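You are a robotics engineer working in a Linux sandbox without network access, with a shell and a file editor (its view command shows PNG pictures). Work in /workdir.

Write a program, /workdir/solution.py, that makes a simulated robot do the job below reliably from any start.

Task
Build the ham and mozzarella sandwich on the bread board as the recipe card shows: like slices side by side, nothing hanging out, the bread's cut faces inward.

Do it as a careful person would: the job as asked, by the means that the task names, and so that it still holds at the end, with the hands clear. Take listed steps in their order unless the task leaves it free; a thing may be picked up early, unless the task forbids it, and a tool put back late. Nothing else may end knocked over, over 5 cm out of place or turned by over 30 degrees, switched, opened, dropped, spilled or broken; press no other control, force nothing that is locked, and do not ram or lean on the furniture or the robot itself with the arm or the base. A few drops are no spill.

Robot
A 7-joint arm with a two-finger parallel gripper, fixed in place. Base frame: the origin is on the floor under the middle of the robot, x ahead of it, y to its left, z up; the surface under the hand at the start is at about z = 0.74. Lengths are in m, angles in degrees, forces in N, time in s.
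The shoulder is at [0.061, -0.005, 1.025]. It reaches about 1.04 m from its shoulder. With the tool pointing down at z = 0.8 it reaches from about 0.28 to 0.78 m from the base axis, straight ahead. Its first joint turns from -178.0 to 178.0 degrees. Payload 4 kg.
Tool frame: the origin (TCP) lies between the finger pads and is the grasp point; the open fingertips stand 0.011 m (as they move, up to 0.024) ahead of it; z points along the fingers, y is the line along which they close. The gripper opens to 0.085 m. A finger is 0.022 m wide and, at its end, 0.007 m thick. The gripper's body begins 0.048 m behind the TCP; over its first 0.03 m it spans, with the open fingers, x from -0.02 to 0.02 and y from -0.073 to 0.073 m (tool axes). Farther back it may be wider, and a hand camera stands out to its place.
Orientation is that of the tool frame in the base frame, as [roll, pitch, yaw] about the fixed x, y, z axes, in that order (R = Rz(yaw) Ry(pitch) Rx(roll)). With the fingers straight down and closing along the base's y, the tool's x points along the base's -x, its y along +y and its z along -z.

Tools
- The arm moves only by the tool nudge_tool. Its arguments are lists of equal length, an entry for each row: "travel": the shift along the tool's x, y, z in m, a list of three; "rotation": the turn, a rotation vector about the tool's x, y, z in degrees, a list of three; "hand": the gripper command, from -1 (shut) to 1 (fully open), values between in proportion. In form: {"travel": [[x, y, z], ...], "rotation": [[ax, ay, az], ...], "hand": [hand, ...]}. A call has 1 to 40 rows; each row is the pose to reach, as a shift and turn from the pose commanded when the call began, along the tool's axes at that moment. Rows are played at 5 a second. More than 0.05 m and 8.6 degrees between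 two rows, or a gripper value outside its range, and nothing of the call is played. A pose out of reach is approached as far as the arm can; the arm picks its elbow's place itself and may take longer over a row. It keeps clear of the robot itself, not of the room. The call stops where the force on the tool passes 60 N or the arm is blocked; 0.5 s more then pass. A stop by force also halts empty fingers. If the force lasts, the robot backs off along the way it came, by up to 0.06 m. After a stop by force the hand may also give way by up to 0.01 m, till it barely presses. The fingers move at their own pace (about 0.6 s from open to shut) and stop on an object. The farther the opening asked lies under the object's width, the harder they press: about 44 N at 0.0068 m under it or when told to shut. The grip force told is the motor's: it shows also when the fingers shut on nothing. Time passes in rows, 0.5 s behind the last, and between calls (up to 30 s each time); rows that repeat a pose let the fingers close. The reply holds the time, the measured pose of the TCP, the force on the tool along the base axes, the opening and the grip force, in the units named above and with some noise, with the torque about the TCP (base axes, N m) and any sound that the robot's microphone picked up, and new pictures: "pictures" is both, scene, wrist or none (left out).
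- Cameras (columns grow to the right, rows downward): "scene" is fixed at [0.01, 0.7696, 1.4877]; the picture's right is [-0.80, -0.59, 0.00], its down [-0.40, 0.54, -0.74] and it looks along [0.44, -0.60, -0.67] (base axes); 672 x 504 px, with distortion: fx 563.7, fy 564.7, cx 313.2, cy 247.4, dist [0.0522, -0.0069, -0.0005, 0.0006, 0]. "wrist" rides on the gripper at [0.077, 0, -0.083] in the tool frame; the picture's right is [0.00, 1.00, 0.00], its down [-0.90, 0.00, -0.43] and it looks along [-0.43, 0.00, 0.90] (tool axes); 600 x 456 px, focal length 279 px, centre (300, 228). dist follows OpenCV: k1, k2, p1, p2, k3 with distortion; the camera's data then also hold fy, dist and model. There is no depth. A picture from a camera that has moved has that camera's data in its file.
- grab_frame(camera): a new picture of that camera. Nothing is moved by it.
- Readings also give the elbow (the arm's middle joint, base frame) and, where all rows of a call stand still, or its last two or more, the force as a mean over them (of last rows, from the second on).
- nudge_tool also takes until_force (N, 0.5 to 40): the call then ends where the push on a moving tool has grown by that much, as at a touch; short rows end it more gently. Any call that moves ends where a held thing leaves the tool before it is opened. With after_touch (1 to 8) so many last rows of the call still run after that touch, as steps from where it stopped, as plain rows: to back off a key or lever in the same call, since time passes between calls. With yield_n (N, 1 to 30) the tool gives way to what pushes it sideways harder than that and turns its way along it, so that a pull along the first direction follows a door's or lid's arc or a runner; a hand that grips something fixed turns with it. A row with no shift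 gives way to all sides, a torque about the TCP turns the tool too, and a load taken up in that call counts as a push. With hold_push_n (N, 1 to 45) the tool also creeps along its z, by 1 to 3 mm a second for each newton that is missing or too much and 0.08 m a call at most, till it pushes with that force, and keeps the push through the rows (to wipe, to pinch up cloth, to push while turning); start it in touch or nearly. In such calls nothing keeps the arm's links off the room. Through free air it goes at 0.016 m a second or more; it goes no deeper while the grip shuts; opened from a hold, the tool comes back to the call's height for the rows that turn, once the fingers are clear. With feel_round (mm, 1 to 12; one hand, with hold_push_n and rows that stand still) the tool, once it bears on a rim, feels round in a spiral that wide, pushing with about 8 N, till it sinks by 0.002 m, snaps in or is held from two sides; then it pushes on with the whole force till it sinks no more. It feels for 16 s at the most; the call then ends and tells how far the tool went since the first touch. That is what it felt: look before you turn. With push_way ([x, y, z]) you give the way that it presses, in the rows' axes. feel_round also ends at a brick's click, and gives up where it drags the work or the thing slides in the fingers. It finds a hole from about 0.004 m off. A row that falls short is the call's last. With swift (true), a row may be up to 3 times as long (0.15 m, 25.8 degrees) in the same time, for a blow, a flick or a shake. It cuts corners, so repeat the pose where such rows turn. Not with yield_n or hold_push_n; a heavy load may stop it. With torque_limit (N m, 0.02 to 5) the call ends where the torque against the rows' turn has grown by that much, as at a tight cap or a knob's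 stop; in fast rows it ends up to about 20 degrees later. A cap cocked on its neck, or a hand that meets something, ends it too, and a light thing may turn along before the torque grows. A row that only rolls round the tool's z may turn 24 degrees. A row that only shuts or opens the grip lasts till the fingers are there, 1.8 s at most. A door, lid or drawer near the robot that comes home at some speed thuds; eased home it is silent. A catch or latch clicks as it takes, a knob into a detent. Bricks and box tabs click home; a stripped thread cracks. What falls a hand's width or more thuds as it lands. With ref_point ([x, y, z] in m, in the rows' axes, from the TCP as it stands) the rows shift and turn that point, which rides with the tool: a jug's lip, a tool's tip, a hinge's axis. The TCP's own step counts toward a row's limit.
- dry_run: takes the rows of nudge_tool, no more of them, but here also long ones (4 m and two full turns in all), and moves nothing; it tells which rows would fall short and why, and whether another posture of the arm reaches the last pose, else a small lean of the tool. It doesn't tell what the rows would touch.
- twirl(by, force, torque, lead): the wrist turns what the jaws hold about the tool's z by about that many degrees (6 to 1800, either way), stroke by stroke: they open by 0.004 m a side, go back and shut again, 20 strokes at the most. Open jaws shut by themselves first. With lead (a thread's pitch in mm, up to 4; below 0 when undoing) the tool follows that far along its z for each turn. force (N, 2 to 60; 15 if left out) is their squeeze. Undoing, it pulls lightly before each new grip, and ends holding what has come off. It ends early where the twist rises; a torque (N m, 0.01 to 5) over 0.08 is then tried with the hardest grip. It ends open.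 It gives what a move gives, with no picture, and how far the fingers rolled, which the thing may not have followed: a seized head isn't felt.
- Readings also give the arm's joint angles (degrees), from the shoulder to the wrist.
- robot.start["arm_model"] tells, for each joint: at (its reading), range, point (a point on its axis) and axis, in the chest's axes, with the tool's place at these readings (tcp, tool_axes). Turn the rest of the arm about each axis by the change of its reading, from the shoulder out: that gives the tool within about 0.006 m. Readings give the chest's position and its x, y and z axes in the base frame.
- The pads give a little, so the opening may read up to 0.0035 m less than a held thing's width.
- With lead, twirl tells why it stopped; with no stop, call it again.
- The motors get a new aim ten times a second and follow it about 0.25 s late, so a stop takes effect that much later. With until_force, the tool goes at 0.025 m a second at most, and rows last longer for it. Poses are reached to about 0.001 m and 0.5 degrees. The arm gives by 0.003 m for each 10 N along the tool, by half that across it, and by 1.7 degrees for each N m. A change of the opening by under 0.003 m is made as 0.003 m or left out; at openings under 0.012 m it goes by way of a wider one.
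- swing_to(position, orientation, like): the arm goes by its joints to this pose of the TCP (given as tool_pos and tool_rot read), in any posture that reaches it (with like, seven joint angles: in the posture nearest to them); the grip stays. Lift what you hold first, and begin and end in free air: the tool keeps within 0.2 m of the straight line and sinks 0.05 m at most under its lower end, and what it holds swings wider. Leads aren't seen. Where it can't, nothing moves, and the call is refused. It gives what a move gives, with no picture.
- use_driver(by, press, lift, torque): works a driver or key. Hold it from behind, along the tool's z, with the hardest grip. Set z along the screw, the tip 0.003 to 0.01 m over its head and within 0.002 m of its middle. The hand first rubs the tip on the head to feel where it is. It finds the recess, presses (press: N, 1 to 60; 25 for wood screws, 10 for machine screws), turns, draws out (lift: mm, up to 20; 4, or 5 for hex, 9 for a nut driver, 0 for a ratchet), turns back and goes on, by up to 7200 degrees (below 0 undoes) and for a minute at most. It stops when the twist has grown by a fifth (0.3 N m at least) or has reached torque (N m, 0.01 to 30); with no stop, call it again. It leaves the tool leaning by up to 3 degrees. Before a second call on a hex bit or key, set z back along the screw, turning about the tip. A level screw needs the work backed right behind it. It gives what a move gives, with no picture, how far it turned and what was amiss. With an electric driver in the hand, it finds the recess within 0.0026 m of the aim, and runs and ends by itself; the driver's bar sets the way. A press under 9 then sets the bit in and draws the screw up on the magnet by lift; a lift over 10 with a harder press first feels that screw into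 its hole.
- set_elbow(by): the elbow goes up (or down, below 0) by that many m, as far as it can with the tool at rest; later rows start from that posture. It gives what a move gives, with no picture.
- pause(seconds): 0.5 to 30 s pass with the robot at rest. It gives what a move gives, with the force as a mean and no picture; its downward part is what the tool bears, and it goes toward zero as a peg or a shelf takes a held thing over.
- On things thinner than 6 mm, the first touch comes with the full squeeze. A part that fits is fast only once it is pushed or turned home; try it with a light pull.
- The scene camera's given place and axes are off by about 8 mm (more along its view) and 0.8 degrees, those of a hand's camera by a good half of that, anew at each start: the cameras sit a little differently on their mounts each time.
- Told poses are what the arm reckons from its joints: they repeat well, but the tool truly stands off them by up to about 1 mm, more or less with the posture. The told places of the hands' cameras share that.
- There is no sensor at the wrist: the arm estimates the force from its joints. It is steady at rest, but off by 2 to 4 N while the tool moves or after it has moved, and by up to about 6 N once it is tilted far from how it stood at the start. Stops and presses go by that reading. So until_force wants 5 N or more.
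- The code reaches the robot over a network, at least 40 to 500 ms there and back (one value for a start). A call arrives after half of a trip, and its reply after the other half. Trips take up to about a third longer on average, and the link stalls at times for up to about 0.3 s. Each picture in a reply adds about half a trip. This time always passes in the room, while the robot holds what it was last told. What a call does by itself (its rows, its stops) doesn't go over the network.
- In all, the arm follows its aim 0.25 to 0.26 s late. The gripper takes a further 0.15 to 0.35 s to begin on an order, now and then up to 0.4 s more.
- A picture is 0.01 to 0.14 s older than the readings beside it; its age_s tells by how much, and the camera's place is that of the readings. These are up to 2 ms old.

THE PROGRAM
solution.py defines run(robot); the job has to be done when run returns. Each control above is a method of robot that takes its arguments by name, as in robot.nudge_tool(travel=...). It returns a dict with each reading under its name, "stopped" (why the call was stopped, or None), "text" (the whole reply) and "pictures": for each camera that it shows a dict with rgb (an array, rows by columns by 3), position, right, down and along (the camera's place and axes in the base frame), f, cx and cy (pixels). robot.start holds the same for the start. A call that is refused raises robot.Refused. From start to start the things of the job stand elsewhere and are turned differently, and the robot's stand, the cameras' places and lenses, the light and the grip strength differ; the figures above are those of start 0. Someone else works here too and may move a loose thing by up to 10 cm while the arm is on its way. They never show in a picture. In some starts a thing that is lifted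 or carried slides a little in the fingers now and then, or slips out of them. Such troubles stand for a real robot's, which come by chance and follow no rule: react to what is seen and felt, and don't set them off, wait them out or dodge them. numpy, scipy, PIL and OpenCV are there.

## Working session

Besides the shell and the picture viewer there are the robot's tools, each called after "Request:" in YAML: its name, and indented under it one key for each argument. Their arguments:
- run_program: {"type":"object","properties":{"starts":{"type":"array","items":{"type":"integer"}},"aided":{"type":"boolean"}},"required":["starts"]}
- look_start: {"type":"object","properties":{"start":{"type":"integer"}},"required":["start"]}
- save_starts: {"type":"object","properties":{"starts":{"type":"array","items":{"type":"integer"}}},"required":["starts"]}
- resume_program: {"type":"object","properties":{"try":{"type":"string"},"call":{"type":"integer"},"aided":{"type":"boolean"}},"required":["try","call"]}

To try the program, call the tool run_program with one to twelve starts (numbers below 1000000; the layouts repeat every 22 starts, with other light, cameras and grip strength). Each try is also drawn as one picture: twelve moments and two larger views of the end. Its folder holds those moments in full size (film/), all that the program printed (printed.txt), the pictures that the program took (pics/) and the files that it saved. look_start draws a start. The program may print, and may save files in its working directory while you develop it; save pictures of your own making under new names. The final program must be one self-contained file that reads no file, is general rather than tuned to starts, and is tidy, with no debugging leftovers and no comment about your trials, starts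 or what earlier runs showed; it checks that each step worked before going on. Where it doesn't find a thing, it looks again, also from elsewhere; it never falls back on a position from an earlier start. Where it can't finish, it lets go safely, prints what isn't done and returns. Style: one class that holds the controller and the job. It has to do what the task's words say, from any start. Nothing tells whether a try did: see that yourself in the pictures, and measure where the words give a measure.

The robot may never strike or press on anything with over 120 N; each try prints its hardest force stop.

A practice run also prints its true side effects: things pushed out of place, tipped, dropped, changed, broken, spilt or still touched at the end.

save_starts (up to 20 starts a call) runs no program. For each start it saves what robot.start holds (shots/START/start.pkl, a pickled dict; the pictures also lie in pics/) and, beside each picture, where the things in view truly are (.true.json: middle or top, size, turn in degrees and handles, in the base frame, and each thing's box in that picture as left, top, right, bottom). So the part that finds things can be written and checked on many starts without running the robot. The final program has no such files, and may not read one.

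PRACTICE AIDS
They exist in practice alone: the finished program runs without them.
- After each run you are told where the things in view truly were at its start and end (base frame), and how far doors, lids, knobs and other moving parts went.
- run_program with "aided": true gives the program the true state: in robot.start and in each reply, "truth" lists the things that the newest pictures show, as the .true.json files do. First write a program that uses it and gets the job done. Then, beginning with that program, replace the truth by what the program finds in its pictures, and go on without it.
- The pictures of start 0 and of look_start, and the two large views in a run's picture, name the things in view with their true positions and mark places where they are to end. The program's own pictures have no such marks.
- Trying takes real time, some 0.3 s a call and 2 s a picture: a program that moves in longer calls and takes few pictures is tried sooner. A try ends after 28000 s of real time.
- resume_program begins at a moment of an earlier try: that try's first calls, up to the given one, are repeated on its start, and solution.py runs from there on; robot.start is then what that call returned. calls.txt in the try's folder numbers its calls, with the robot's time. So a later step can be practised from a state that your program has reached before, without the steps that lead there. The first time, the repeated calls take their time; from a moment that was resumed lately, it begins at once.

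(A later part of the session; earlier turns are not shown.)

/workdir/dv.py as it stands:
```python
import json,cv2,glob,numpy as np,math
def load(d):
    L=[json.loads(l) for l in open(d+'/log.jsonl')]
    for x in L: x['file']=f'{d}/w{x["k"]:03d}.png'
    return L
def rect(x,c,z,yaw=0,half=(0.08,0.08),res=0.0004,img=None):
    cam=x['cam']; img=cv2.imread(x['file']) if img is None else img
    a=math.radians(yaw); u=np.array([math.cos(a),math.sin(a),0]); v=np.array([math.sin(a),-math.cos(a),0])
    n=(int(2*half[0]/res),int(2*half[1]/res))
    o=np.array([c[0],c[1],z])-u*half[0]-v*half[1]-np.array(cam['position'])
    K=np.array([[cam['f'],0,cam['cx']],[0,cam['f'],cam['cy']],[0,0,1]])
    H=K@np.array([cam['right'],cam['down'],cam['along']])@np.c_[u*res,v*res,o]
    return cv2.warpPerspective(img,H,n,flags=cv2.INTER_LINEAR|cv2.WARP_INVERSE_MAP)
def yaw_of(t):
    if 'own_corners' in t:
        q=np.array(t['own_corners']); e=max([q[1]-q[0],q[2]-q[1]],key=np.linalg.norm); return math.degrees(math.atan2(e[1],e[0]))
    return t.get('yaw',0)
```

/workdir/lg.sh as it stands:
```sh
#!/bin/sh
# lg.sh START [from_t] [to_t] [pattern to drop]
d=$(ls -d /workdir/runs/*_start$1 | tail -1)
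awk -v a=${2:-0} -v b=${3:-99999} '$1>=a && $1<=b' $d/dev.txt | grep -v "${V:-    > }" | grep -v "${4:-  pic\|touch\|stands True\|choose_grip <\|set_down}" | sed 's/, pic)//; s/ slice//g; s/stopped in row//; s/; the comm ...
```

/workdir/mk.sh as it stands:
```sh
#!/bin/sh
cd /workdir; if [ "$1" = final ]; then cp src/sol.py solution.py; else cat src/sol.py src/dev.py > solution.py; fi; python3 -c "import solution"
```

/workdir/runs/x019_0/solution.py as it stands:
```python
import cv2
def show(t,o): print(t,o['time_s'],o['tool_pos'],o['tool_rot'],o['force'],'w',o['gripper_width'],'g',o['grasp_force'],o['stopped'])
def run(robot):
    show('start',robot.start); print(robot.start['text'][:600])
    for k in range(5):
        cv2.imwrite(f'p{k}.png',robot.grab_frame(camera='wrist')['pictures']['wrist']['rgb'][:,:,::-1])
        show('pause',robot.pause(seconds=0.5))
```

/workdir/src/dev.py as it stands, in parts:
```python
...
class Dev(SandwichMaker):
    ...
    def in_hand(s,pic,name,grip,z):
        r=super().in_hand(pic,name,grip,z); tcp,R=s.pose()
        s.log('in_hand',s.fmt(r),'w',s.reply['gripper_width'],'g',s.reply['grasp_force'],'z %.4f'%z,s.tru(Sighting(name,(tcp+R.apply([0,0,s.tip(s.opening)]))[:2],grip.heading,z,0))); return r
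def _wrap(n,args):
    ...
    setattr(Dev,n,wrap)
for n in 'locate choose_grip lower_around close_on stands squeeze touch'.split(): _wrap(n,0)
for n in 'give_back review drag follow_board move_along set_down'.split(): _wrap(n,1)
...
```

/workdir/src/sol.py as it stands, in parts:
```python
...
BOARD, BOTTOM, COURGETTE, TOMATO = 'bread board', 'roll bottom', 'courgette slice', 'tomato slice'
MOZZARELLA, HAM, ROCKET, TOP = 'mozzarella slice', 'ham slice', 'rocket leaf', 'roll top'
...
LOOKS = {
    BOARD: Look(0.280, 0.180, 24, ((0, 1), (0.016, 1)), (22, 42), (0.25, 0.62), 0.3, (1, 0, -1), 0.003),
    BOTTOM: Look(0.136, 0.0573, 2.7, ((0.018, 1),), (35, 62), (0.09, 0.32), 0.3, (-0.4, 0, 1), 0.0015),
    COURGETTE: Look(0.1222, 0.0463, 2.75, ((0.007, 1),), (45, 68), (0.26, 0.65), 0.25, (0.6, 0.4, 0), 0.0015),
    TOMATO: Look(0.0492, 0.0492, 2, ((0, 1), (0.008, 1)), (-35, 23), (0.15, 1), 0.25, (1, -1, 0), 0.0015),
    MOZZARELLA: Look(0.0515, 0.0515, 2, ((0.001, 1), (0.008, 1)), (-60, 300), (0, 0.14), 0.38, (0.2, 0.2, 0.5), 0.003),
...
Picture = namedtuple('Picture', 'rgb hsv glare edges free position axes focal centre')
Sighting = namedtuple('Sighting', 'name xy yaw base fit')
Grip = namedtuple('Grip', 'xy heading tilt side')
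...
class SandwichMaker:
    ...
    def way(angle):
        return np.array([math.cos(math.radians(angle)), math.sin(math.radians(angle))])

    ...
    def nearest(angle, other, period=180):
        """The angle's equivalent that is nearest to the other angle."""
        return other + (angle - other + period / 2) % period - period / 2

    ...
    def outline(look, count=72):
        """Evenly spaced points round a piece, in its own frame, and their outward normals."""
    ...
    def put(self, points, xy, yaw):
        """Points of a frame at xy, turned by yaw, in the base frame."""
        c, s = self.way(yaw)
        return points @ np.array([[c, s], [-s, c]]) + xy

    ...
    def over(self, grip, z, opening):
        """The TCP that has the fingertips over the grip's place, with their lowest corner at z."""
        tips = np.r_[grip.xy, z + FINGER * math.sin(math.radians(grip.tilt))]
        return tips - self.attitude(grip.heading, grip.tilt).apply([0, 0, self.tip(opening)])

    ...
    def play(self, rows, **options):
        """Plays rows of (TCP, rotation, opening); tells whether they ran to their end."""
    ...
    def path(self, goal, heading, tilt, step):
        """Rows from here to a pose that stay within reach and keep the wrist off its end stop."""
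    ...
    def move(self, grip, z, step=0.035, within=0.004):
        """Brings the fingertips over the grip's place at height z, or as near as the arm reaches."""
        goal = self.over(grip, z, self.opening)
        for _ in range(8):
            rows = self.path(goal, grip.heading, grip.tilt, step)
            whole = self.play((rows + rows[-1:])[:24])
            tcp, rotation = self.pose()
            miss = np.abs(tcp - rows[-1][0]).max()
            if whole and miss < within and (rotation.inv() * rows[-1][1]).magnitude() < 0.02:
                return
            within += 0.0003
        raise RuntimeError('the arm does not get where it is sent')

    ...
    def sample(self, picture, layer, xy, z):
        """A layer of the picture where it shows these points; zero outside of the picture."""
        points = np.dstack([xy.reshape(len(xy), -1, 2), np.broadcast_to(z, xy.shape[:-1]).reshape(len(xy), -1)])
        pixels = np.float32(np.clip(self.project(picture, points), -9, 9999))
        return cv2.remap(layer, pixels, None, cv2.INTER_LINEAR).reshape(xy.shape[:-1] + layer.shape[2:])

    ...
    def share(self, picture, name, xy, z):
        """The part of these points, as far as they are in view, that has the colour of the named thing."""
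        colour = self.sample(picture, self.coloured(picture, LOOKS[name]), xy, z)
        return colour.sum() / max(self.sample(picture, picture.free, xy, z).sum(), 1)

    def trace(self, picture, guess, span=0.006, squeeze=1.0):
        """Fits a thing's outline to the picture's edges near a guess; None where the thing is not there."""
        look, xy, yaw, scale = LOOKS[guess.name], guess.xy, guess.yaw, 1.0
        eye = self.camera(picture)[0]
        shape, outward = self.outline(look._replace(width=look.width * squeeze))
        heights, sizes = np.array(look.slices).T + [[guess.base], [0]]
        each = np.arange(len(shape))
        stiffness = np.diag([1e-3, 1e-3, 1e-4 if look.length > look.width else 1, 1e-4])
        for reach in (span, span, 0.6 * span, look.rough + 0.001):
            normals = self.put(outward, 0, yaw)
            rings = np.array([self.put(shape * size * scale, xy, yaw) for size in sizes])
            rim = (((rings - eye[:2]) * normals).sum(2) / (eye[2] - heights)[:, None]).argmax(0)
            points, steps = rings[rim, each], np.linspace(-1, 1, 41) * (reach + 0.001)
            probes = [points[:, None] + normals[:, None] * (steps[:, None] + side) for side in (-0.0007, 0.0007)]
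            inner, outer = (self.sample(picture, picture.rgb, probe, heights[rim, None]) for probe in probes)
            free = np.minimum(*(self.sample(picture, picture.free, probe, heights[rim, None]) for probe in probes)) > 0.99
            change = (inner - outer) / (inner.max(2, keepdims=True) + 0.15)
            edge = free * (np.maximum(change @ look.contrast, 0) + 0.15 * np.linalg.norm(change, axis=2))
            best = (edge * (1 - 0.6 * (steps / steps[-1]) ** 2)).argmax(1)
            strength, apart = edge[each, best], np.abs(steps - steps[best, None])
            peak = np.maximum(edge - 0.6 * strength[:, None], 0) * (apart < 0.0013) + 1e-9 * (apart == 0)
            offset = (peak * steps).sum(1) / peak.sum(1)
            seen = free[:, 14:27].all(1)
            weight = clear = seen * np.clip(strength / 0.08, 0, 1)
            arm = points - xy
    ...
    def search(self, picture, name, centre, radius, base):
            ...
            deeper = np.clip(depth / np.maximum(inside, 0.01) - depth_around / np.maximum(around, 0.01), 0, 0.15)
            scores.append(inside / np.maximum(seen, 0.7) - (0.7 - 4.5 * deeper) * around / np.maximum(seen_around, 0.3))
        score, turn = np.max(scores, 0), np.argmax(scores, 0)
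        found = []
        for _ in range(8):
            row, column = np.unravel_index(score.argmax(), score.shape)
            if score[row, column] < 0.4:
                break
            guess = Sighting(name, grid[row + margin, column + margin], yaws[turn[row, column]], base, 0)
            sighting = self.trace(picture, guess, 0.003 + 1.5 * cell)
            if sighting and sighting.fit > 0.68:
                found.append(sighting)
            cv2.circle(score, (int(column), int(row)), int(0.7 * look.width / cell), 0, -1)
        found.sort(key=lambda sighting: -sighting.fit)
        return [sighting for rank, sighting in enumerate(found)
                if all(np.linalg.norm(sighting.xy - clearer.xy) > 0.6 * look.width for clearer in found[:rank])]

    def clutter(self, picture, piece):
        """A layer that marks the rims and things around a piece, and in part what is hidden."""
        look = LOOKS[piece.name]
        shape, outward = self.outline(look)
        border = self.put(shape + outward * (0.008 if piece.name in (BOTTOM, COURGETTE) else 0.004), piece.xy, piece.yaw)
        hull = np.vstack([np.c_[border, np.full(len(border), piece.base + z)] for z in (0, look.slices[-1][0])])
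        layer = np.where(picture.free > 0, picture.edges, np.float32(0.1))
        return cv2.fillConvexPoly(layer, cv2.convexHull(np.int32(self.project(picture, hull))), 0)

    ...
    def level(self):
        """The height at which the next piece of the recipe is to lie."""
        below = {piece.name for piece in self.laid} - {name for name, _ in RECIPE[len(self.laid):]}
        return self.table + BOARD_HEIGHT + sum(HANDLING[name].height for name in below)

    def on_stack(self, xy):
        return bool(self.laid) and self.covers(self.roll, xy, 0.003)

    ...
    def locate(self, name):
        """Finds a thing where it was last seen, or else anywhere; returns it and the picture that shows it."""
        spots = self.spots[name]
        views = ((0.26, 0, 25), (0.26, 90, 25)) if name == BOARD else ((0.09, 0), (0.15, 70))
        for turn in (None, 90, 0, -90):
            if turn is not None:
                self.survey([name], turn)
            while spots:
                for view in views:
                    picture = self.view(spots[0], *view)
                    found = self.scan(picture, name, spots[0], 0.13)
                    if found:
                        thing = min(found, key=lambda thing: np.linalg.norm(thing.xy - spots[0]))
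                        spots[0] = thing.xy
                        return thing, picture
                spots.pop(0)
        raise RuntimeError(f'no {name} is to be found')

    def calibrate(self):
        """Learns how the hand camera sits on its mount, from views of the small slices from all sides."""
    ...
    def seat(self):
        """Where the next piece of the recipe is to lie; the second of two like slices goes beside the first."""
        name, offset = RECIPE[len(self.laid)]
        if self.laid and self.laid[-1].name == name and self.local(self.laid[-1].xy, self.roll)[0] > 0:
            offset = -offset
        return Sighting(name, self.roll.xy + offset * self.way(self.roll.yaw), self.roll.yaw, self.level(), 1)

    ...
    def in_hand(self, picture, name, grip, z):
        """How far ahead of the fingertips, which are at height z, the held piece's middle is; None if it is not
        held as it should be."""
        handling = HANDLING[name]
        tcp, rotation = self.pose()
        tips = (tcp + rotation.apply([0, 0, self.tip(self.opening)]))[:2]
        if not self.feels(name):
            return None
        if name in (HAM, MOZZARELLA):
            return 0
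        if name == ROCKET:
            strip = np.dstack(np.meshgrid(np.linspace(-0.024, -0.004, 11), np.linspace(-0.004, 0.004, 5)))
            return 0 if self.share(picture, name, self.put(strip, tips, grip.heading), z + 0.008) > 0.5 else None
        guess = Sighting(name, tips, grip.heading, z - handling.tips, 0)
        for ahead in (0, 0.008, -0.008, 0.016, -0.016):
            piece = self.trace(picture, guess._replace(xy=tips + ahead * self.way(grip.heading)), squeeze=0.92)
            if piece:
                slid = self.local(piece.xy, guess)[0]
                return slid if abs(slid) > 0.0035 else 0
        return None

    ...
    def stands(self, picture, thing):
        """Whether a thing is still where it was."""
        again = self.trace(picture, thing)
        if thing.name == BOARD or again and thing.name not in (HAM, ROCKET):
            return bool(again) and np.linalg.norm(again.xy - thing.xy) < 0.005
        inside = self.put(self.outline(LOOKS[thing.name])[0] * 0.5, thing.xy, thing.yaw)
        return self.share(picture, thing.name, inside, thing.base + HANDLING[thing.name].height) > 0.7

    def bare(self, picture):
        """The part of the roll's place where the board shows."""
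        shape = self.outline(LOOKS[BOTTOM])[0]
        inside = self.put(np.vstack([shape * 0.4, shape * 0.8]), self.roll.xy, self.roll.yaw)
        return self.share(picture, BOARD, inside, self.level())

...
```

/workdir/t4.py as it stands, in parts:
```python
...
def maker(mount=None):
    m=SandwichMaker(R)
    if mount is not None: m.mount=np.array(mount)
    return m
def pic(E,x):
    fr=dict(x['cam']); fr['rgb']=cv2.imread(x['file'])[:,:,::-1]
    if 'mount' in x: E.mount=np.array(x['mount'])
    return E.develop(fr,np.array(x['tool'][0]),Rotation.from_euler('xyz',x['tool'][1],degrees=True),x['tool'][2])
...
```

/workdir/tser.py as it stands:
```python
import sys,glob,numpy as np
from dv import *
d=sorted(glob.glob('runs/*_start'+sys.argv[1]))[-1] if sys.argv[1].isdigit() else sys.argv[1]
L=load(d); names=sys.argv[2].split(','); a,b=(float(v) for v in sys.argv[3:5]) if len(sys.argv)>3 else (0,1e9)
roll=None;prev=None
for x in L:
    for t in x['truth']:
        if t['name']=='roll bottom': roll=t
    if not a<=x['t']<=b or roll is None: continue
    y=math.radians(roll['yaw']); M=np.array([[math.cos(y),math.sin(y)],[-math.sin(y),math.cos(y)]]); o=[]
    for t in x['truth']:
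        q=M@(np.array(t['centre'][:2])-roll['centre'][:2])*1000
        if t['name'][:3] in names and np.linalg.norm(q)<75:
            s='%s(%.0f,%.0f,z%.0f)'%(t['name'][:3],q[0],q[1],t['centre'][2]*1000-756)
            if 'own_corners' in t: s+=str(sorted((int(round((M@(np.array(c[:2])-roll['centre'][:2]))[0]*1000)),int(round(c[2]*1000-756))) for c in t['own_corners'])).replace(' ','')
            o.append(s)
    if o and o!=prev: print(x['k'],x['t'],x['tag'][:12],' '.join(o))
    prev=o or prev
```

View /workdir/my/a.png

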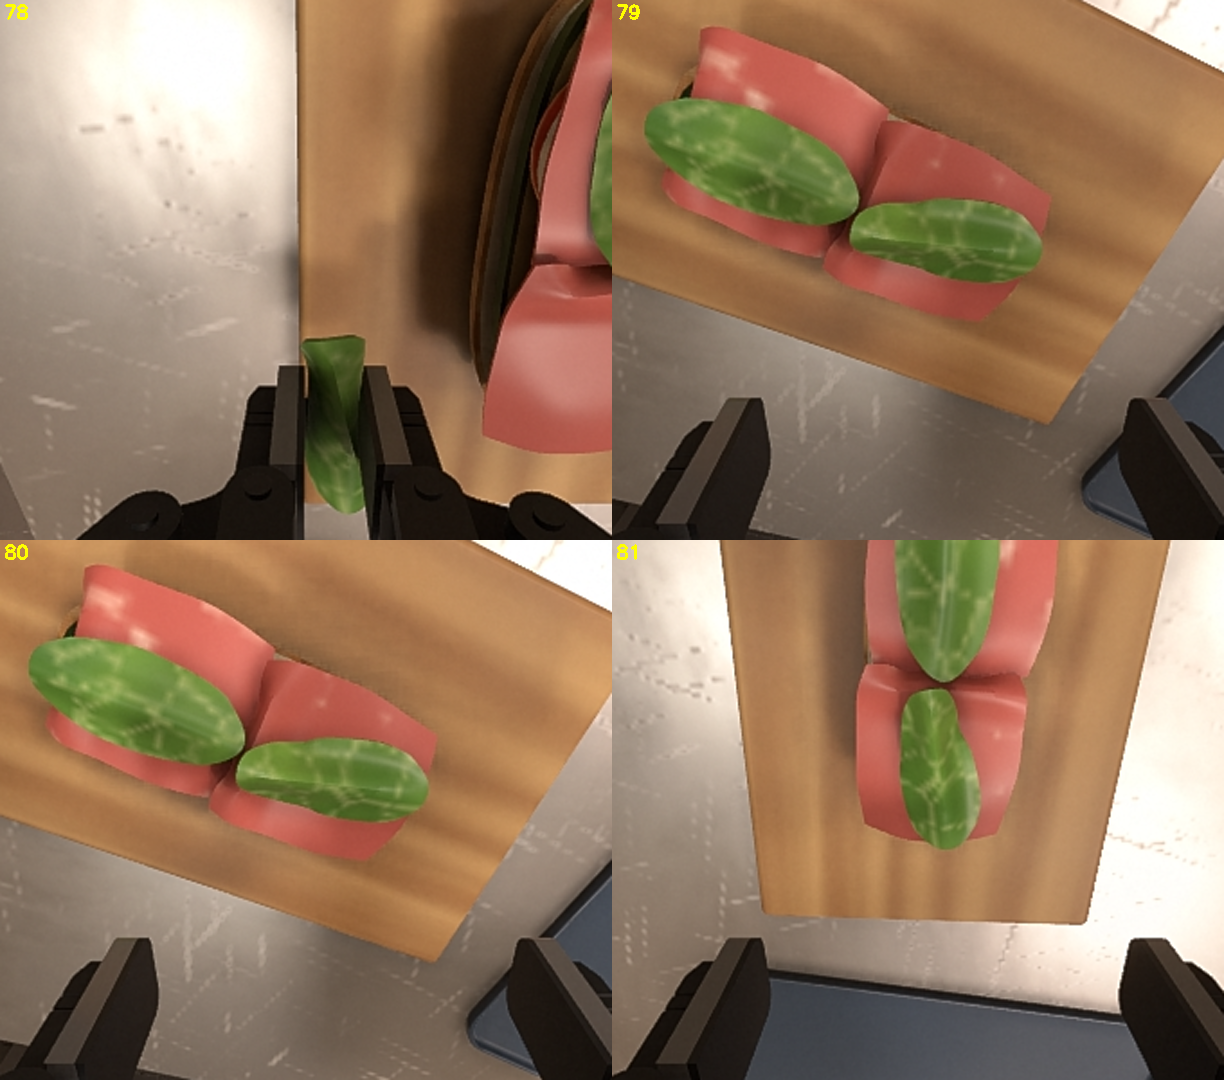

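```bash
cd /workdir && cat > ev.sh <<'E'
#!/bin/sh
# ev.sh START : only the events worth reading
d=$(ls -d /workdir/runs/*_start$1 | tail -1)
echo "== $d"
grep -v "    > " $d/dev.txt | grep "STOP\|TEXT\|None\|False\|give_back\|review\|drag\|follow\|move_along\|survey\|calibrate\|ACCEPT <ham\|ACCEPT <rocket\|ACCEPT <roll top\|ACCEPT <cour\|in_hand.*op\|in_hand.*lies_open" | grep -v "  pic\|survey 90 {'bread" | sed 's/, pic)//; s/ slice//g; s/stopped in row//; s/; the commanded pose is//; s/lies_open/op/g; s/the held thing //; s/\([^0-9]\)0\.\([0-9]\)/\1.\2/g; s/  */ /g; s/ACCEPT <\([a-z ]*\) \[.*fit \([0-9.]*\).*SEAT/ACC \1 fit \2/' | cut -c1-${W:-130}
E
chmod +x ev.sh; for s in 7 11 16 5 14; do ./ev.sh $s; done
```

```text
== /workdir/runs/030_start7
 85.4 calibrate True [ .3 .4 -8.1] [ .09 -.08 -.06] table .7402184427617133
 160.5 in_hand None w .0473 g .0 z .7782 true-[-3.2 -.6] yaw -1 z .747 tilt 0
 160.5 give_back > ()
 213.4 ACC courgette fit 1.00 true-[ 3.9 -.8] yaw -1 z .778 tilt 0
 412.9 in_hand 0 w .0027 g 28.0 z .8332 true-[-1.9 2.8] yaw -73 z .809 op .25
 422.3 in_hand 0 w .0027 g 28.0 z .8717 true-[-5.7 1.8] yaw -58 z .850 op .23
 444.0 ACC ham fit .94 true-[-.8 -2.8] yaw 2 z .798 op 1.0
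 463.1 in_hand 0 w .0027 g 27.9 z .8332 true-[-.7 -3. ] yaw 87 z .810 op .23
 470.1 in_hand 0 w .0027 g 28.2 z .8717 true-[-.2 -2.2] yaw 89 z .850 op .17
 488.0 ACC ham fit .79 true-[-2.3 1.4] yaw -0 z .800 op 1.0
 518.6 in_hand 0 w .0132 g .1 z .7772 true-[-1.2 -1.3] yaw 3 z .785 op .72
 530.4 in_hand 0 w .0132 g .1 z .8177 true-[-1.6 -1.6] yaw 6 z .826 op .65
 546.8 ACC rocket leaf fit .85 true-[ 0. -.7] yaw 7 z .806 op 1.0
 575.6 in_hand 0 w .014 g .0 z .7772 true-[-.5 -.8] yaw -0 z .787 op .7
 586.0 in_hand 0 w .014 g .0 z .8177 true-[ .4 -.2] yaw 4 z .827 op .68
 600.8 ACC rocket leaf fit .85 true-[-1.2 -.6] yaw 7 z .806 op 1.0
 604.8 choose_grip None w .0853 g .0 F .9
 604.8 drag > (<roll top [.5757 .5603] yaw 80 base .7442 fit 1.00 | true-[.6 .8] yaw -1 z .756 tilt 0>)
 642.6 STOP hand<close_on<advance 4: left the tool [.5072, .5449, .7652] [-.8, -.8, .7] .054 1.4
 670.1 ACC roll top fit .90 true-[-2.1 -.2] yaw -1 z .815 tilt 1
== /workdir/runs/030_start11
 80.0 calibrate True [-3.4 2.4 -.7] [ .57 .12 -.05] table .7402184427617133
 133.4 choose_grip None w .0851 g .0 F -.1
 133.4 drag > (<courgette [.6813 .5775] yaw 97 base .7442 fit 1.00 | true-[-.6 -.6] yaw 0 z .747 tilt 0>)
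 165.7 STOP descend<touch<lower_around 8: the force on the tool changed by as much as was aske [.657, .5106, .7775] [-1.6, -.5, -.
 167.2 lower_around None w .0624 g .0 F .1
 178.5 STOP descend<touch<lower_around 8: the force on the tool changed by as much as was aske [.6562, .5112, .7733] [-.1, .3, 1.8
 180.1 lower_around None w .0624 g .1 F -1.2
 184.5 drag > (<courgette [.6567 .5168] yaw 84 base .7442 fit 1.00 | true-[-.7 -1.4] yaw -0 z .747 tilt 0>)
 253.6 ACC courgette fit 1.00 true-[-.6 -.5] yaw 0 z .778 tilt 0
 272.9 STOP hand<close_on<advance 4: left the tool [.5338, -.1036, .7673] [1.5, -1.3, -1.9] .0474 .1
 470.8 in_hand 0 w .0029 g 37.9 z .8332 true-[ .6 -3.1] yaw 83 z .809 op .29
 477.6 in_hand 0 w .0029 g 37.1 z .8717 true-[ 1.4 -5.8] yaw 84 z .851 op .36
 497.7 ACC ham fit .92 true-[-.3 .5] yaw -3 z .798 op .99
 517.0 in_hand 0 w .0029 g 38.0 z .8332 true-[ .4 -3.1] yaw 76 z .809 op .25
 523.6 in_hand 0 w .0029 g 37.9 z .8717 true-[ .7 -4.8] yaw 81 z .850 op .31
 542.5 ACC ham fit .82 true-[-.6 .5] yaw -4 z .799 op 1.0
 572.6 in_hand 0 w .0144 g .0 z .7772 true-[-.3 0. ] yaw 2 z .785 op .72
 580.5 in_hand 0 w .0144 g .2 z .8177 true-[.1 .8] yaw 3 z .826 op .68
 597.8 ACC rocket leaf fit .90 true-[-.3 .4] yaw 1 z .805 op 1.0
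 602.3 choose_grip None w .0848 g .1 F -2.1
 602.3 drag > (<rocket leaf [ .7781 -.0909] yaw 67 base .7442 fit 1.00 | true-[-.7 -1.2] yaw 0 z .745 op 1.0>)
 649.8 in_hand 0 w .0134 g .0 z .7772 true-[-.9 .2] yaw 0 z .787 op .7
 657.1 in_hand 0 w .0134 g .0 z .8177 true-[-1.1 -.2] yaw 2 z .827 op .7
 672.4 ACC rocket leaf fit .90 true-[ .2 -1.5] yaw 3 z .805 op 1.0
 676.4 choose_grip None w .0851 g .0 F .0
 676.4 drag > (<roll top [.5929 .5685] yaw 94 base .7442 fit 1.00 | true-[ .5 -1.2] yaw -1 z .756 tilt 0>)
 700.7 choose_grip None w .0848 g .1 F -1.1
 700.7 drag > (<roll top [.5403 .5285] yaw 91 base .7442 fit 1.00 | true-[-.5 -1.7] yaw -1 z .756 tilt 0>)
 738.7 STOP hand<close_on<advance 4: left the tool [.5219, .5217, .766] [.8, -1.6, -1.5] .055 1.0
 767.6 ACC roll top fit .93 true-[-.6 -.5] yaw -1 z .815 tilt 1
== /workdir/runs/030_start16
 67.5 calibrate True [ 2.9 -1.6 9. ] [ .03 -.09 -.37] table .7400184427617134
 77.0 lower_around None w .0724 g .1 F .5
 156.3 ACC courgette fit 1.00 true-[-.6 -.6] yaw -0 z .778 tilt 0
 170.8 STOP hand<close_on<advance 4: left the tool [.5709, -.1127, .7664] [1.8, -1.1, 1.5] .046 .7
 322.3 in_hand 0 w .0032 g 20.9 z .8330 true-[ .7 -4.7] yaw 85 z .809 op .33
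 329.2 in_hand 0 w .0032 g 20.8 z .8715 true-[ 1.8 -3.6] yaw -89 z .850 op .3
 345.6 ACC ham fit .83 true-[-.4 .8] yaw -1 z .798 op .99
 361.0 in_hand 0 w .0032 g 20.8 z .8330 true-[-1.5 5.7] yaw -74 z .810 op .34
 369.2 in_hand 0 w .0028 g 20.8 z .8715 true-[0. 4.3] yaw -80 z .851 op .26
 388.6 ACC ham fit .79 true-[-2.1 -.2] yaw -1 z .800 op 1.0
 392.3 choose_grip None w .0852 g .1 F .8
 392.3 drag > (<rocket leaf [ .7947 -.2111] yaw 92 base .7440 fit 1.00 | true-[ .1 -.3] yaw 0 z .745 op 1.0>)
 435.6 in_hand 0 w .016 g .0 z .7770 true-[-1. -1.] yaw 3 z .786 op .81
 442.3 in_hand 0 w .016 g .0 z .8175 true-[-1.5 -2. ] yaw 5 z .826 op .79
 454.1 ACC rocket leaf fit .96 true-[-.2 0. ] yaw 5 z .805 op 1.0
 457.2 choose_grip None w .0852 g .2 F -.9
 457.2 drag > (<rocket leaf [ .7904 -.1031] yaw 93 base .7440 fit 1.00 | true-[ .1 -.6] yaw -0 z .745 op 1.0>)
 503.7 in_hand 0 w .0144 g .0 z .7770 true-[.2 .3] yaw 0 z .787 op .72
 511.5 in_hand 0 w .0144 g .0 z .8175 true-[ .7 -.1] yaw 3 z .827 op .7
 524.2 ACC rocket leaf fit .88 true-[-.3 1. ] yaw 0 z .805 op 1.0
 540.4 STOP hand<close_on<advance 4: left the tool [.6171, .4364, .7659] [1.9, -1.0, 1.1] .054 2.7
 567.3 ACC roll top fit .87 true-[.2 .6] yaw -1 z .814 tilt 0
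== /workdir/runs/030_start5
 74.8 calibrate True [-1.2 -4.9 -4.7] [-.25 -.06 -.3 ] table .7398184427617133
 116.1 choose_grip None w .0849 g .0 F -1.0
 116.1 drag > (<courgette [.663 .5702] yaw 96 base .7438 fit 1.00 | true-[-1.1 1.1] yaw -0 z .747 tilt 0>)
 172.2 ACC courgette fit 1.00 true-[.7 .4] yaw 0 z .778 tilt 0
 188.8 STOP move<carry<advance 1: left the tool [.4527, -.0617, .7748] [-1.6, -1.3, -.6] .0453 .7
 229.7 STOP move<carry<advance 4: left the tool [.4643, -.1694, .7988] [-1.3, .1, -.5] .0453 .0
 233.1 in_hand None w .0453 g .0 z .7778 true-[-1.4 .1] yaw 0 z .748 tilt 0
 233.1 give_back > ()
 365.1 in_hand 0 w .0028 g 25.1 z .8328 true-[-1.8 4.2] yaw -73 z .808 op .28
 373.2 in_hand 0 w .0032 g 24.6 z .8713 true-[-5.6 3.1] yaw -60 z .849 op .22
 391.5 ACC ham fit .90 true-[ .1 -2.9] yaw 0 z .798 op 1.0
 405.3 close_on False w .0 g 19.8 F 4.5
 425.4 in_hand 0 w .0028 g 25.1 z .8328 true-[-.2 -4.4] yaw 87 z .809 op .27
 432.0 in_hand 0 w .0028 g 24.9 z .8713 true-[ 0. -3.3] yaw 84 z .850 op .22
 446.4 ACC ham fit .92 true-[-6.4 0. ] yaw -0 z .799 op 1.0
 472.6 in_hand 0 w .0156 g .2 z .7768 true-[-.1 -.8] yaw -0 z .786 op .7
 481.9 in_hand 0 w .0156 g .0 z .8173 true-[-.2 -2.2] yaw 5 z .824 op .76
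 496.1 ACC rocket leaf fit .93 true-[ 2. -1.7] yaw 7 z .805 op 1.0
 517.7 in_hand 0 w .0161 g .1 z .7768 true-[1.8 .4] yaw -2 z .786 op .77
 526.9 in_hand 0 w .0161 g .1 z .8173 true-[4.1 2.9] yaw 3 z .824 op .77
 538.9 ACC rocket leaf fit .74 true-[2.5 1.7] yaw 0 z .807 op 1.0
 542.3 choose_grip None w .0851 g .1 F .3
 542.3 drag > (<roll top [.5789 .5601] yaw 96 base .7438 fit .99 | true-[0. .9] yaw -0 z .756 tilt 0>)
 558.9 choose_grip None w .0851 g .1 F .7
 558.9 drag > (<roll top [.5383 .5315] yaw 97 base .7438 fit 1.00 | true-[-.4 1.3] yaw -0 z .756 tilt 0>)
 610.2 ACC roll top fit .87 true-[-.2 -.7] yaw 0 z .815 tilt 1
== /workdir/runs/030_start14
 74.0 calibrate True [ 2.2 .9 -4.9] [-.05 -.23 -.08] table .7398184427617133
 121.8 choose_grip None w .0848 g .0 F .0
 121.8 drag > (<courgette [.6738 .5826] yaw 89 base .7438 fit 1.00 | true-[-.6 -.2] yaw -0 z .747 tilt 0>)
 196.2 ACC courgette fit 1.00 true-[-1.8 -.5] yaw -0 z .778 tilt 0
 256.9 STOP hand<close_on<advance 4: left the tool [.5296, -.1457, .7663] [-2.2, -.9, 1.2] .0451 1.2
 384.1 in_hand 0 w .0027 g 29.0 z .8328 true-[ .8 -.5] yaw 74 z .809 op .21
 389.6 in_hand 0 w .0027 g 28.3 z .8713 true-[ 1.8 -3.4] yaw 79 z .850 op .25
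 406.1 ACC ham fit .83 true-[-.2 -.4] yaw -2 z .798 op 1.0
 424.3 in_hand 0 w .0027 g 28.5 z .8328 true-[ .1 -1.2] yaw 78 z .809 op .2
 431.7 in_hand 0 w .0027 g 29.0 z .8713 true-[ .4 -1.1] yaw 78 z .851 op .22
 447.9 ACC ham fit .81 true-[-2.6 1.1] yaw -3 z .800 op 1.0
 476.6 in_hand 0 w .0159 g .0 z .7768 true-[-1.2 -1.2] yaw 1 z .785 op .74
 483.9 in_hand 0 w .0159 g .1 z .8173 true-[-1.2 -1.4] yaw 3 z .825 op .76
 498.4 ACC rocket leaf fit .92 true-[.6 1. ] yaw 4 z .805 op 1.0
 530.6 in_hand 0 w .0149 g .1 z .7768 true-[-.7 -0. ] yaw -1 z .787 op .7
 540.1 in_hand 0 w .0149 g .1 z .8173 true-[-1.2 .1] yaw -6 z .828 op .74
 555.6 ACC rocket leaf fit .90 true-[-.3 -.7] yaw -6 z .806 op 1.0
 559.3 choose_grip None w .0853 g .1 F .1
 559.3 drag > (<roll top [.5275 .612 ] yaw 87 base .7438 fit 1.00 | true-[-1. .4] yaw 0 z .756 tilt 0>)
 626.1 ACC roll top fit .83 true-[ .4 -.5] yaw -0 z .815 tilt 1
```

View /workdir/runs/030_start14/film.png

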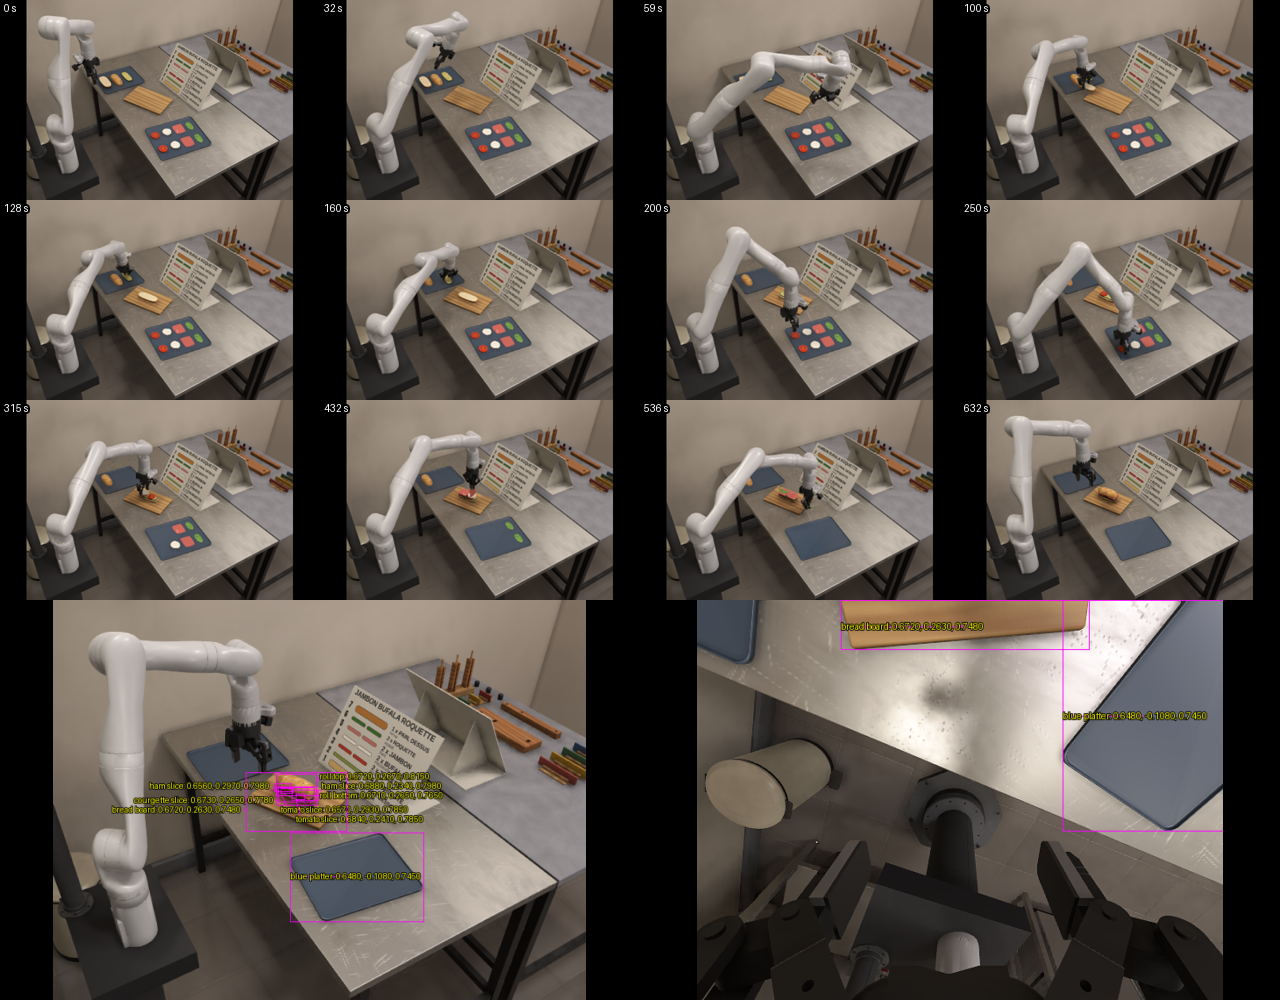

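```bash
cd /workdir && V=zzz W=200 ./lg.sh 11 150 186 'stands' | head -50; for s in 7 11 16 5 14; do echo $s; python3 tser.py runs/030_start$s ham,roc,moz,tom,cou,roll 500 900 | tail -1; done
```

```text
 152.5 > move<drag<advance 10 miss [ .2 -.3 -.1] F 2.1 cmd 18.0 w 17.9 g .2
 154.0 > rise<drag<advance 3 miss [-.1 -.4 -1.8] F -.9 cmd 18.0 w 18.2 g .0
 156.7 > hand<view<locate 4 miss [0. .3 .3] F -.9 cmd 85.0 w 85.1 g .0
 158.4 > move<view<locate 4 miss [ .7 -0. -0. ] F .4 cmd 85.0 w 85.1 g .0
 158.4 pic 23 view<locate<advance courgette
 158.4 locate (<courgette [.6568 .5168] yaw 84 base .7442 fit 1.00 | true-[-.7 -1.2] yaw -0 z .747 tilt 0> w .0851 g .0 F .4
 158.4 choose_grip <G [.6568 .5168] h 84 t 20 s 0> w .0851 g .0 F .4
 162.4 > move<lower_around<advance 7 miss [-.6 -0. .1] F .8 cmd 62.0 w 62.4 g .0
 162.4 pic 24 lower_around<advance<run courgette
 165.7 > descend<touch<lower_around 8 miss [1.1 .3 9.5] F -.1 cmd 62.0 w 62.4 g .2
 165.7 STOP descend<touch<lower_around 8: the force on the tool changed by as much as was aske [.657, .5106, .7775] [-1.6, -.5, -.1] .0624 .2
 165.7 touch .7567 w .0624 g .2 F -.1
 167.2 > move<lower_around<advance 3 miss [-.6 .1 .9] F .1 cmd 62.0 w 62.4 g .0
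 167.2 lower_around None w .0624 g .0 F .1
 169.3 > hand<view<locate 4 miss [ 0. -.1 -.3] F .0 cmd 85.0 w 85.1 g .0
 171.7 > move<view<locate 7 miss [ 1.1 .1 -.2] F -1.7 cmd 85.0 w 85.1 g .1
 171.7 pic 25 view<locate<advance courgette
 171.7 locate (<courgette [.6567 .5163] yaw 84 base .7442 fit 1.00 | true-[-.2 -1.3] yaw -0 z .747 tilt 0> w .0851 g .1 F -1.7
 171.7 choose_grip <G [.6567 .5163] h 84 t 20 s 0> w .0851 g .1 F -1.7
 174.9 > move<lower_around<advance 7 miss [-.1 -.4 .1] F -.2 cmd 62.0 w 62.4 g .0
 174.9 pic 26 lower_around<advance<run courgette
 178.5 > descend<touch<lower_around 8 miss [.4 1. 5.3] F 1.8 cmd 62.0 w 62.4 g .5
 178.5 STOP descend<touch<lower_around 8: the force on the tool changed by as much as was aske [.6562, .5112, .7733] [-.1, .3, 1.8] .0624 .5
 178.5 touch .7525 w .0624 g .5 F 1.8
 180.1 > move<lower_around<advance 3 miss [-.1 .5 -.2] F -1.2 cmd 62.0 w 62.4 g .1
 180.1 lower_around None w .0624 g .1 F -1.2
 182.2 > hand<view<locate 4 miss [ .1 0. -.2] F -1.3 cmd 85.0 w 85.1 g .1
 184.5 > move<view<locate 7 miss [-.4 -.1 0. ] F .5 cmd 85.0 w 85.1 g .1
 184.5 pic 27 view<locate<advance courgette
 184.5 locate (<courgette [.6567 .5168] yaw 84 base .7442 fit 1.00 | true-[-.7 -1.4] yaw -0 z .747 tilt 0> w .0851 g .1 F .5
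 184.5 choose_grip <G [.6567 .5168] h 84 t 20 s 0> w .0851 g .1 F .5
 184.5 drag > (<courgette [.6567 .5168] yaw 84 base .7442 fit 1.00 | true-[-.7 -1.4] yaw -0 z .747 tilt 0>)
7
84 668.3 view<carry<a cou(-4,2,z22) tom(-29,1,z29) tom(30,1,z29) moz(-29,1,z38) moz(30,1,z38) ham(-30,4,z41)[(-62,37),(-61,39),(0,37),(0,39)] ham(33,-1,z42)[(1,39),(2,41),(64,37),(65,39)] roc(34,1,z45)[(8,46),(10,45),(56,44),(60,44)] roc(-32,2,z45)[(-57,45),(-55,45),(-8,46),(-6,45)]
11
93 765.6 view<carry<a cou(-0,-1,z22) tom(28,-2,z29) tom(-29,0,z29) moz(29,-2,z38) moz(-31,-2,z38) ham(32,-1,z42)[(-2,41),(1,41),(61,38),(65,39)] ham(-31,-2,z41)[(-63,38),(-61,37),(-2,39),(0,36)] roc(32,-0,z45)[(6,46),(8,46),(56,44),(57,44)] roc(-31,-2,z45)[(-57,46),(-56,46),(-8,45),(-8,45)]
16
85 565.9 view<carry<a cou(1,1,z22) tom(30,0,z29) tom(-27,0,z29) moz(31,0,z38) moz(-30,2,z38) ham(-33,0,z42)[(-64,39),(-63,39),(-3,38),(-1,38)] ham(32,1,z42)[(0,41),(2,39),(62,36),(64,37)] roc(-31,2,z45)[(-56,45),(-56,45),(-7,45),(-6,45)] roc(32,1,z45)[(7,45),(9,45),(56,45),(59,45)]
5
90 609.0 view<carry<a cou(-1,-0,z22) tom(-29,0,z29) tom(29,1,z29) moz(-29,-1,z38) moz(30,1,z38) ham(-32,3,z42)[(-63,36),(-62,38),(-1,41),(0,41)] ham(38,-1,z42)[(5,41),(7,41),(68,35),(69,37)] roc(29,-1,z45)[(5,46),(5,46),(53,44),(54,44)] roc(-33,2,z45)[(-59,45),(-56,45),(-11,45),(-7,45)]
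14
83 624.6 view<carry<a cou(-1,-2,z22) tom(31,-0,z29) tom(-27,-1,z29) moz(31,-2,z38) moz(-29,-2,z38) ham(35,-1,z42)[(3,42),(6,41),(66,36),(66,37)] ham(-35,-1,z42)[(-67,38),(-66,36),(-4,38),(-3,41)] roc(-32,-2,z45)[(-58,44),(-54,44),(-9,46),(-6,46)] roc(34,-0,z45)[(9,45),(11,45),(59,45),(60,44)]
```

```bash
cd /workdir && cat t4.py | head -30 && cat > t6.py <<'E'
from t5 import *
import sys
d=sys.argv[1]; L=load(d); nm=sys.argv[2]
E=maker(np.array(L[-1]['mount'])); pic(E,L[0])
ims=[]
for k in map(int,sys.argv[3].split(',')):
    x=L[k]; p=pic(E,x)
    T=[t for y in L[:k+1] for t in y['truth'] if t['name']==nm][-2:]
    for t in T:
      for sq in (1,0.8,0.7):
        r=E.trace(p,Sighting(nm,np.array(t['centre'][:2])+0.002,yaw_of(t),t['centre'][2]-0.005,0),squeeze=sq); g=E.dbg
        print(k,sq,'OK' if r else 'NO',' '.join('%s %.2f'%(a,g[a]) for a in('fit','seen','scale','colour')),np.round((g['xy']-t['centre'][:2])*1000,1),'yaw %.1f'%E.nearest(g['yaw']-yaw_of(t),0))
E
python3 t6.py runs/030_start1 'rocket leaf' 80,81
```

```text
import sys,time; sys.path.insert(0,'src')
from sol import *
from dv import *
class R: start={}
def maker(mount=None):
    m=SandwichMaker(R)
    if mount is not None: m.mount=np.array(mount)
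    return m
def pic(E,x):
    fr=dict(x['cam']); fr['rgb']=cv2.imread(x['file'])[:,:,::-1]
    if 'mount' in x: E.mount=np.array(x['mount'])
    return E.develop(fr,np.array(x['tool'][0]),Rotation.from_euler('xyz',x['tool'][1],degrees=True),x['tool'][2])
def base_of(t):
    if 'foot_top_z' in t: return t['foot_top_z'][0]
    return t['centre'][2]-(0.005 if t['name'][0]=='m' else 0.001)
if __name__=='__main__':
  for d in ['runs/013_start11','runs/013_start16']:
    L=load(d); E=maker()
    for x in L[1:4]:
        p=pic(E,x); t0=time.time(); o=[]
        for nm,lk in LOOKS.items():
            for s in E.scan(p,nm,np.array(x['tool'][0][:2]),0.36):
                T=[t for t in x['truth'] if t['name']==nm]; e=min([np.linalg.norm(s.xy-t['centre'][:2]) for t in T]+[9])
                o.append('%s %.2f %s'%(nm[:8],s.fit,'%.0f'%(e*1000) if e<0.02 else 'FALSE'+str(np.round(s.xy,2))))
        print(x['k'],'t%.1f'%(time.time()-t0),' | '.join(o))
    E.mount=np.load(d+'/mount.npy')
    for x in L[7:]:
        tag,_,nm=x['tag'].partition(' ')
        if tag not in('find','placed','hover') or (tag=='hover' and nm[:3] in('ham','roc')): continue
        T=[t for t in x['truth'] if t['name']==nm]; t=min(T,key=lambda t:np.linalg.norm(np.array(t['centre'])-x['tool'][0])) if tag!='placed' else max(T,key=lambda t:t['centre'][2])
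80 1 OK fit 0.96 seen 1.00 scale 0.96 colour 0.95 [-0.  -0.6] yaw -0.7
80 0.8 OK fit 1.00 seen 1.00 scale 1.07 colour 1.00 [-0.  -0.3] yaw -0.6
80 0.7 NO fit 0.96 seen 1.00 scale 1.14 colour 1.00 [-0.2 -0.1] yaw -0.9
80 1 NO fit 0.90 seen 1.00 scale 0.82 colour 0.72 [ 1.1 -5.9] yaw -2.2
80 0.8 OK fit 1.00 seen 1.00 scale 0.99 colour 0.95 [ 0.  -1.2] yaw -0.0
80 0.7 OK fit 1.00 seen 1.00 scale 1.03 colour 0.99 [ 0.  -1.3] yaw 0.1
81 1 OK fit 0.94 seen 1.00 scale 0.95 colour 0.97 [ 0.  -1.5] yaw -0.0
81 0.8 OK fit 1.00 seen 0.88 scale 1.09 colour 1.00 [0.2 0.2] yaw -0.3
81 0.7 NO fit 0.98 seen 0.82 scale 1.21 colour 1.00 [0.2 3.4] yaw 0.1
81 1 NO fit 0.89 seen 1.00 scale 0.84 colour 0.72 [ 0.2 -4.3] yaw -2.5
81 0.8 OK fit 1.00 seen 1.00 scale 0.95 colour 0.95 [-0.  -2.1] yaw -3.6
81 0.7 OK fit 1.00 seen 1.00 scale 1.00 colour 1.00 [-0.3 -2. ] yaw -3.7
```

```bash
cd /workdir && cp src/sol.py src/sol_030.py && python3 - <<'E'
p='src/sol.py'; s=open(p).read()
def rep(a,b,n=1):
    global s
    assert s.count(a)==n,(a,s.count(a)); s=s.replace(a,b)
rep("""Sighting = namedtuple('Sighting', 'name xy yaw base fit')""","""Sighting = namedtuple('Sighting', 'name xy yaw base narrowed fit', defaults=(1, 0))""")
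rep("""        goal = self.over(grip, z, self.opening)
        rows = self.path(goal, grip.heading, grip.tilt, 0.005)
        self.play(rows + rows[-1:], until_force=7)
        return""","""        goal, unloaded = self.over(grip, z, self.opening), self.reply['force'][2]
        for _ in range(3):
            rows = self.path(goal, grip.heading, grip.tilt, 0.005)
            # The force estimate may also jump in free air; a real touch still pushes once the arm has stopped.
            if self.play(rows + rows[-1:], until_force=7) or self.reply['force'][2] > unloaded + 3.5:
                break
        return""")
rep("def trace(self, picture, guess, span=0.006, squeeze=1.0):","def trace(self, picture, guess, span=0.006):")
rep("look._replace(width=look.width * squeeze)","look._replace(width=look.width * guess.narrowed)")
rep("""            free = np.minimum(*(self.sample(picture, picture.free, probe, heights[rim, None]) for probe in probes)) > 0.99
""","""            free = np.all([self.sample(picture, picture.free, probe, heights[rim, None]) > 0.99 for probe in probes], 0)
""")
rep("""            guess = Sighting(name, grid[row + margin, column + margin], yaws[turn[row, column]], base, 0)
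            sighting = self.trace(picture, guess, 0.003 + 1.5 * cell)
            if sighting and sighting.fit > 0.68:
                found.append(sighting)
""","""            # A leaf that has been gripped may stay creased.
            for narrowed in (1, 0.75) if name == ROCKET else (1,):
                guess = Sighting(name, grid[row + margin, column + margin], yaws[turn[row, column]], base, narrowed)
                sighting = self.trace(picture, guess, 0.003 + 1.5 * cell)
                if sighting and sighting.fit > 0.68:
                    found.append(sighting)
""")
rep("""        border = self.put(shape + outward * (0.008 if piece.name in (BOTTOM, COURGETTE) else 0.004), piece.xy, piece.yaw)
""","""        margin = 0.008 if piece.name in (BOTTOM, COURGETTE) else 0.004
        border = self.put(shape + outward * margin, piece.xy, piece.yaw)
""")
rep("self.roll.yaw, self.level(), 1)","self.roll.yaw, self.level())")
rep("""        guess = Sighting(name, tips, grip.heading, z - handling.tips, 0)""","""        guess = Sighting(name, tips, grip.heading, z - handling.tips, 0.92)""")
rep("self.way(grip.heading)), squeeze=0.92)","self.way(grip.heading)))")
rep("""                        return thing, picture
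                spots.pop(0)
""","""                        return thing, picture
                if name in (HAM, ROCKET) and self.on_stack(spots[0]) and self.lies_rumpled(picture):
                    return self.seat(), picture
                spots.pop(0)
""")
rep("""    def bare(self, picture):""","""    def lies_rumpled(self, picture):
        \"\"\"Whether a sheet that shows no clear outline still covers its seat without hanging out.\"\"\"
        seat, (shape, outward) = self.seat(), self.outline(LOOKS[BOTTOM])
        beyond = self.put(shape + outward * 0.016, self.roll.xy, self.roll.yaw)
        return self.stands(picture, seat) and self.share(picture, seat.name, beyond, seat.base) < 0.03

    def bare(self, picture):""")
open(p,'w').write(s)
p='src/dev.py'; s=open(p).read()
rep("grip.heading,z,0)))","grip.heading,z)))")
rep("stands squeeze touch","stands squeeze touch lies_rumpled")
open(p,'w').write(s)
E
sed -i 's/review\\|drag/review\\|rumpled\\|drag/' ev.sh
./mk.sh; awk 'length>120' src/sol.py
```

```text
(no output)
```

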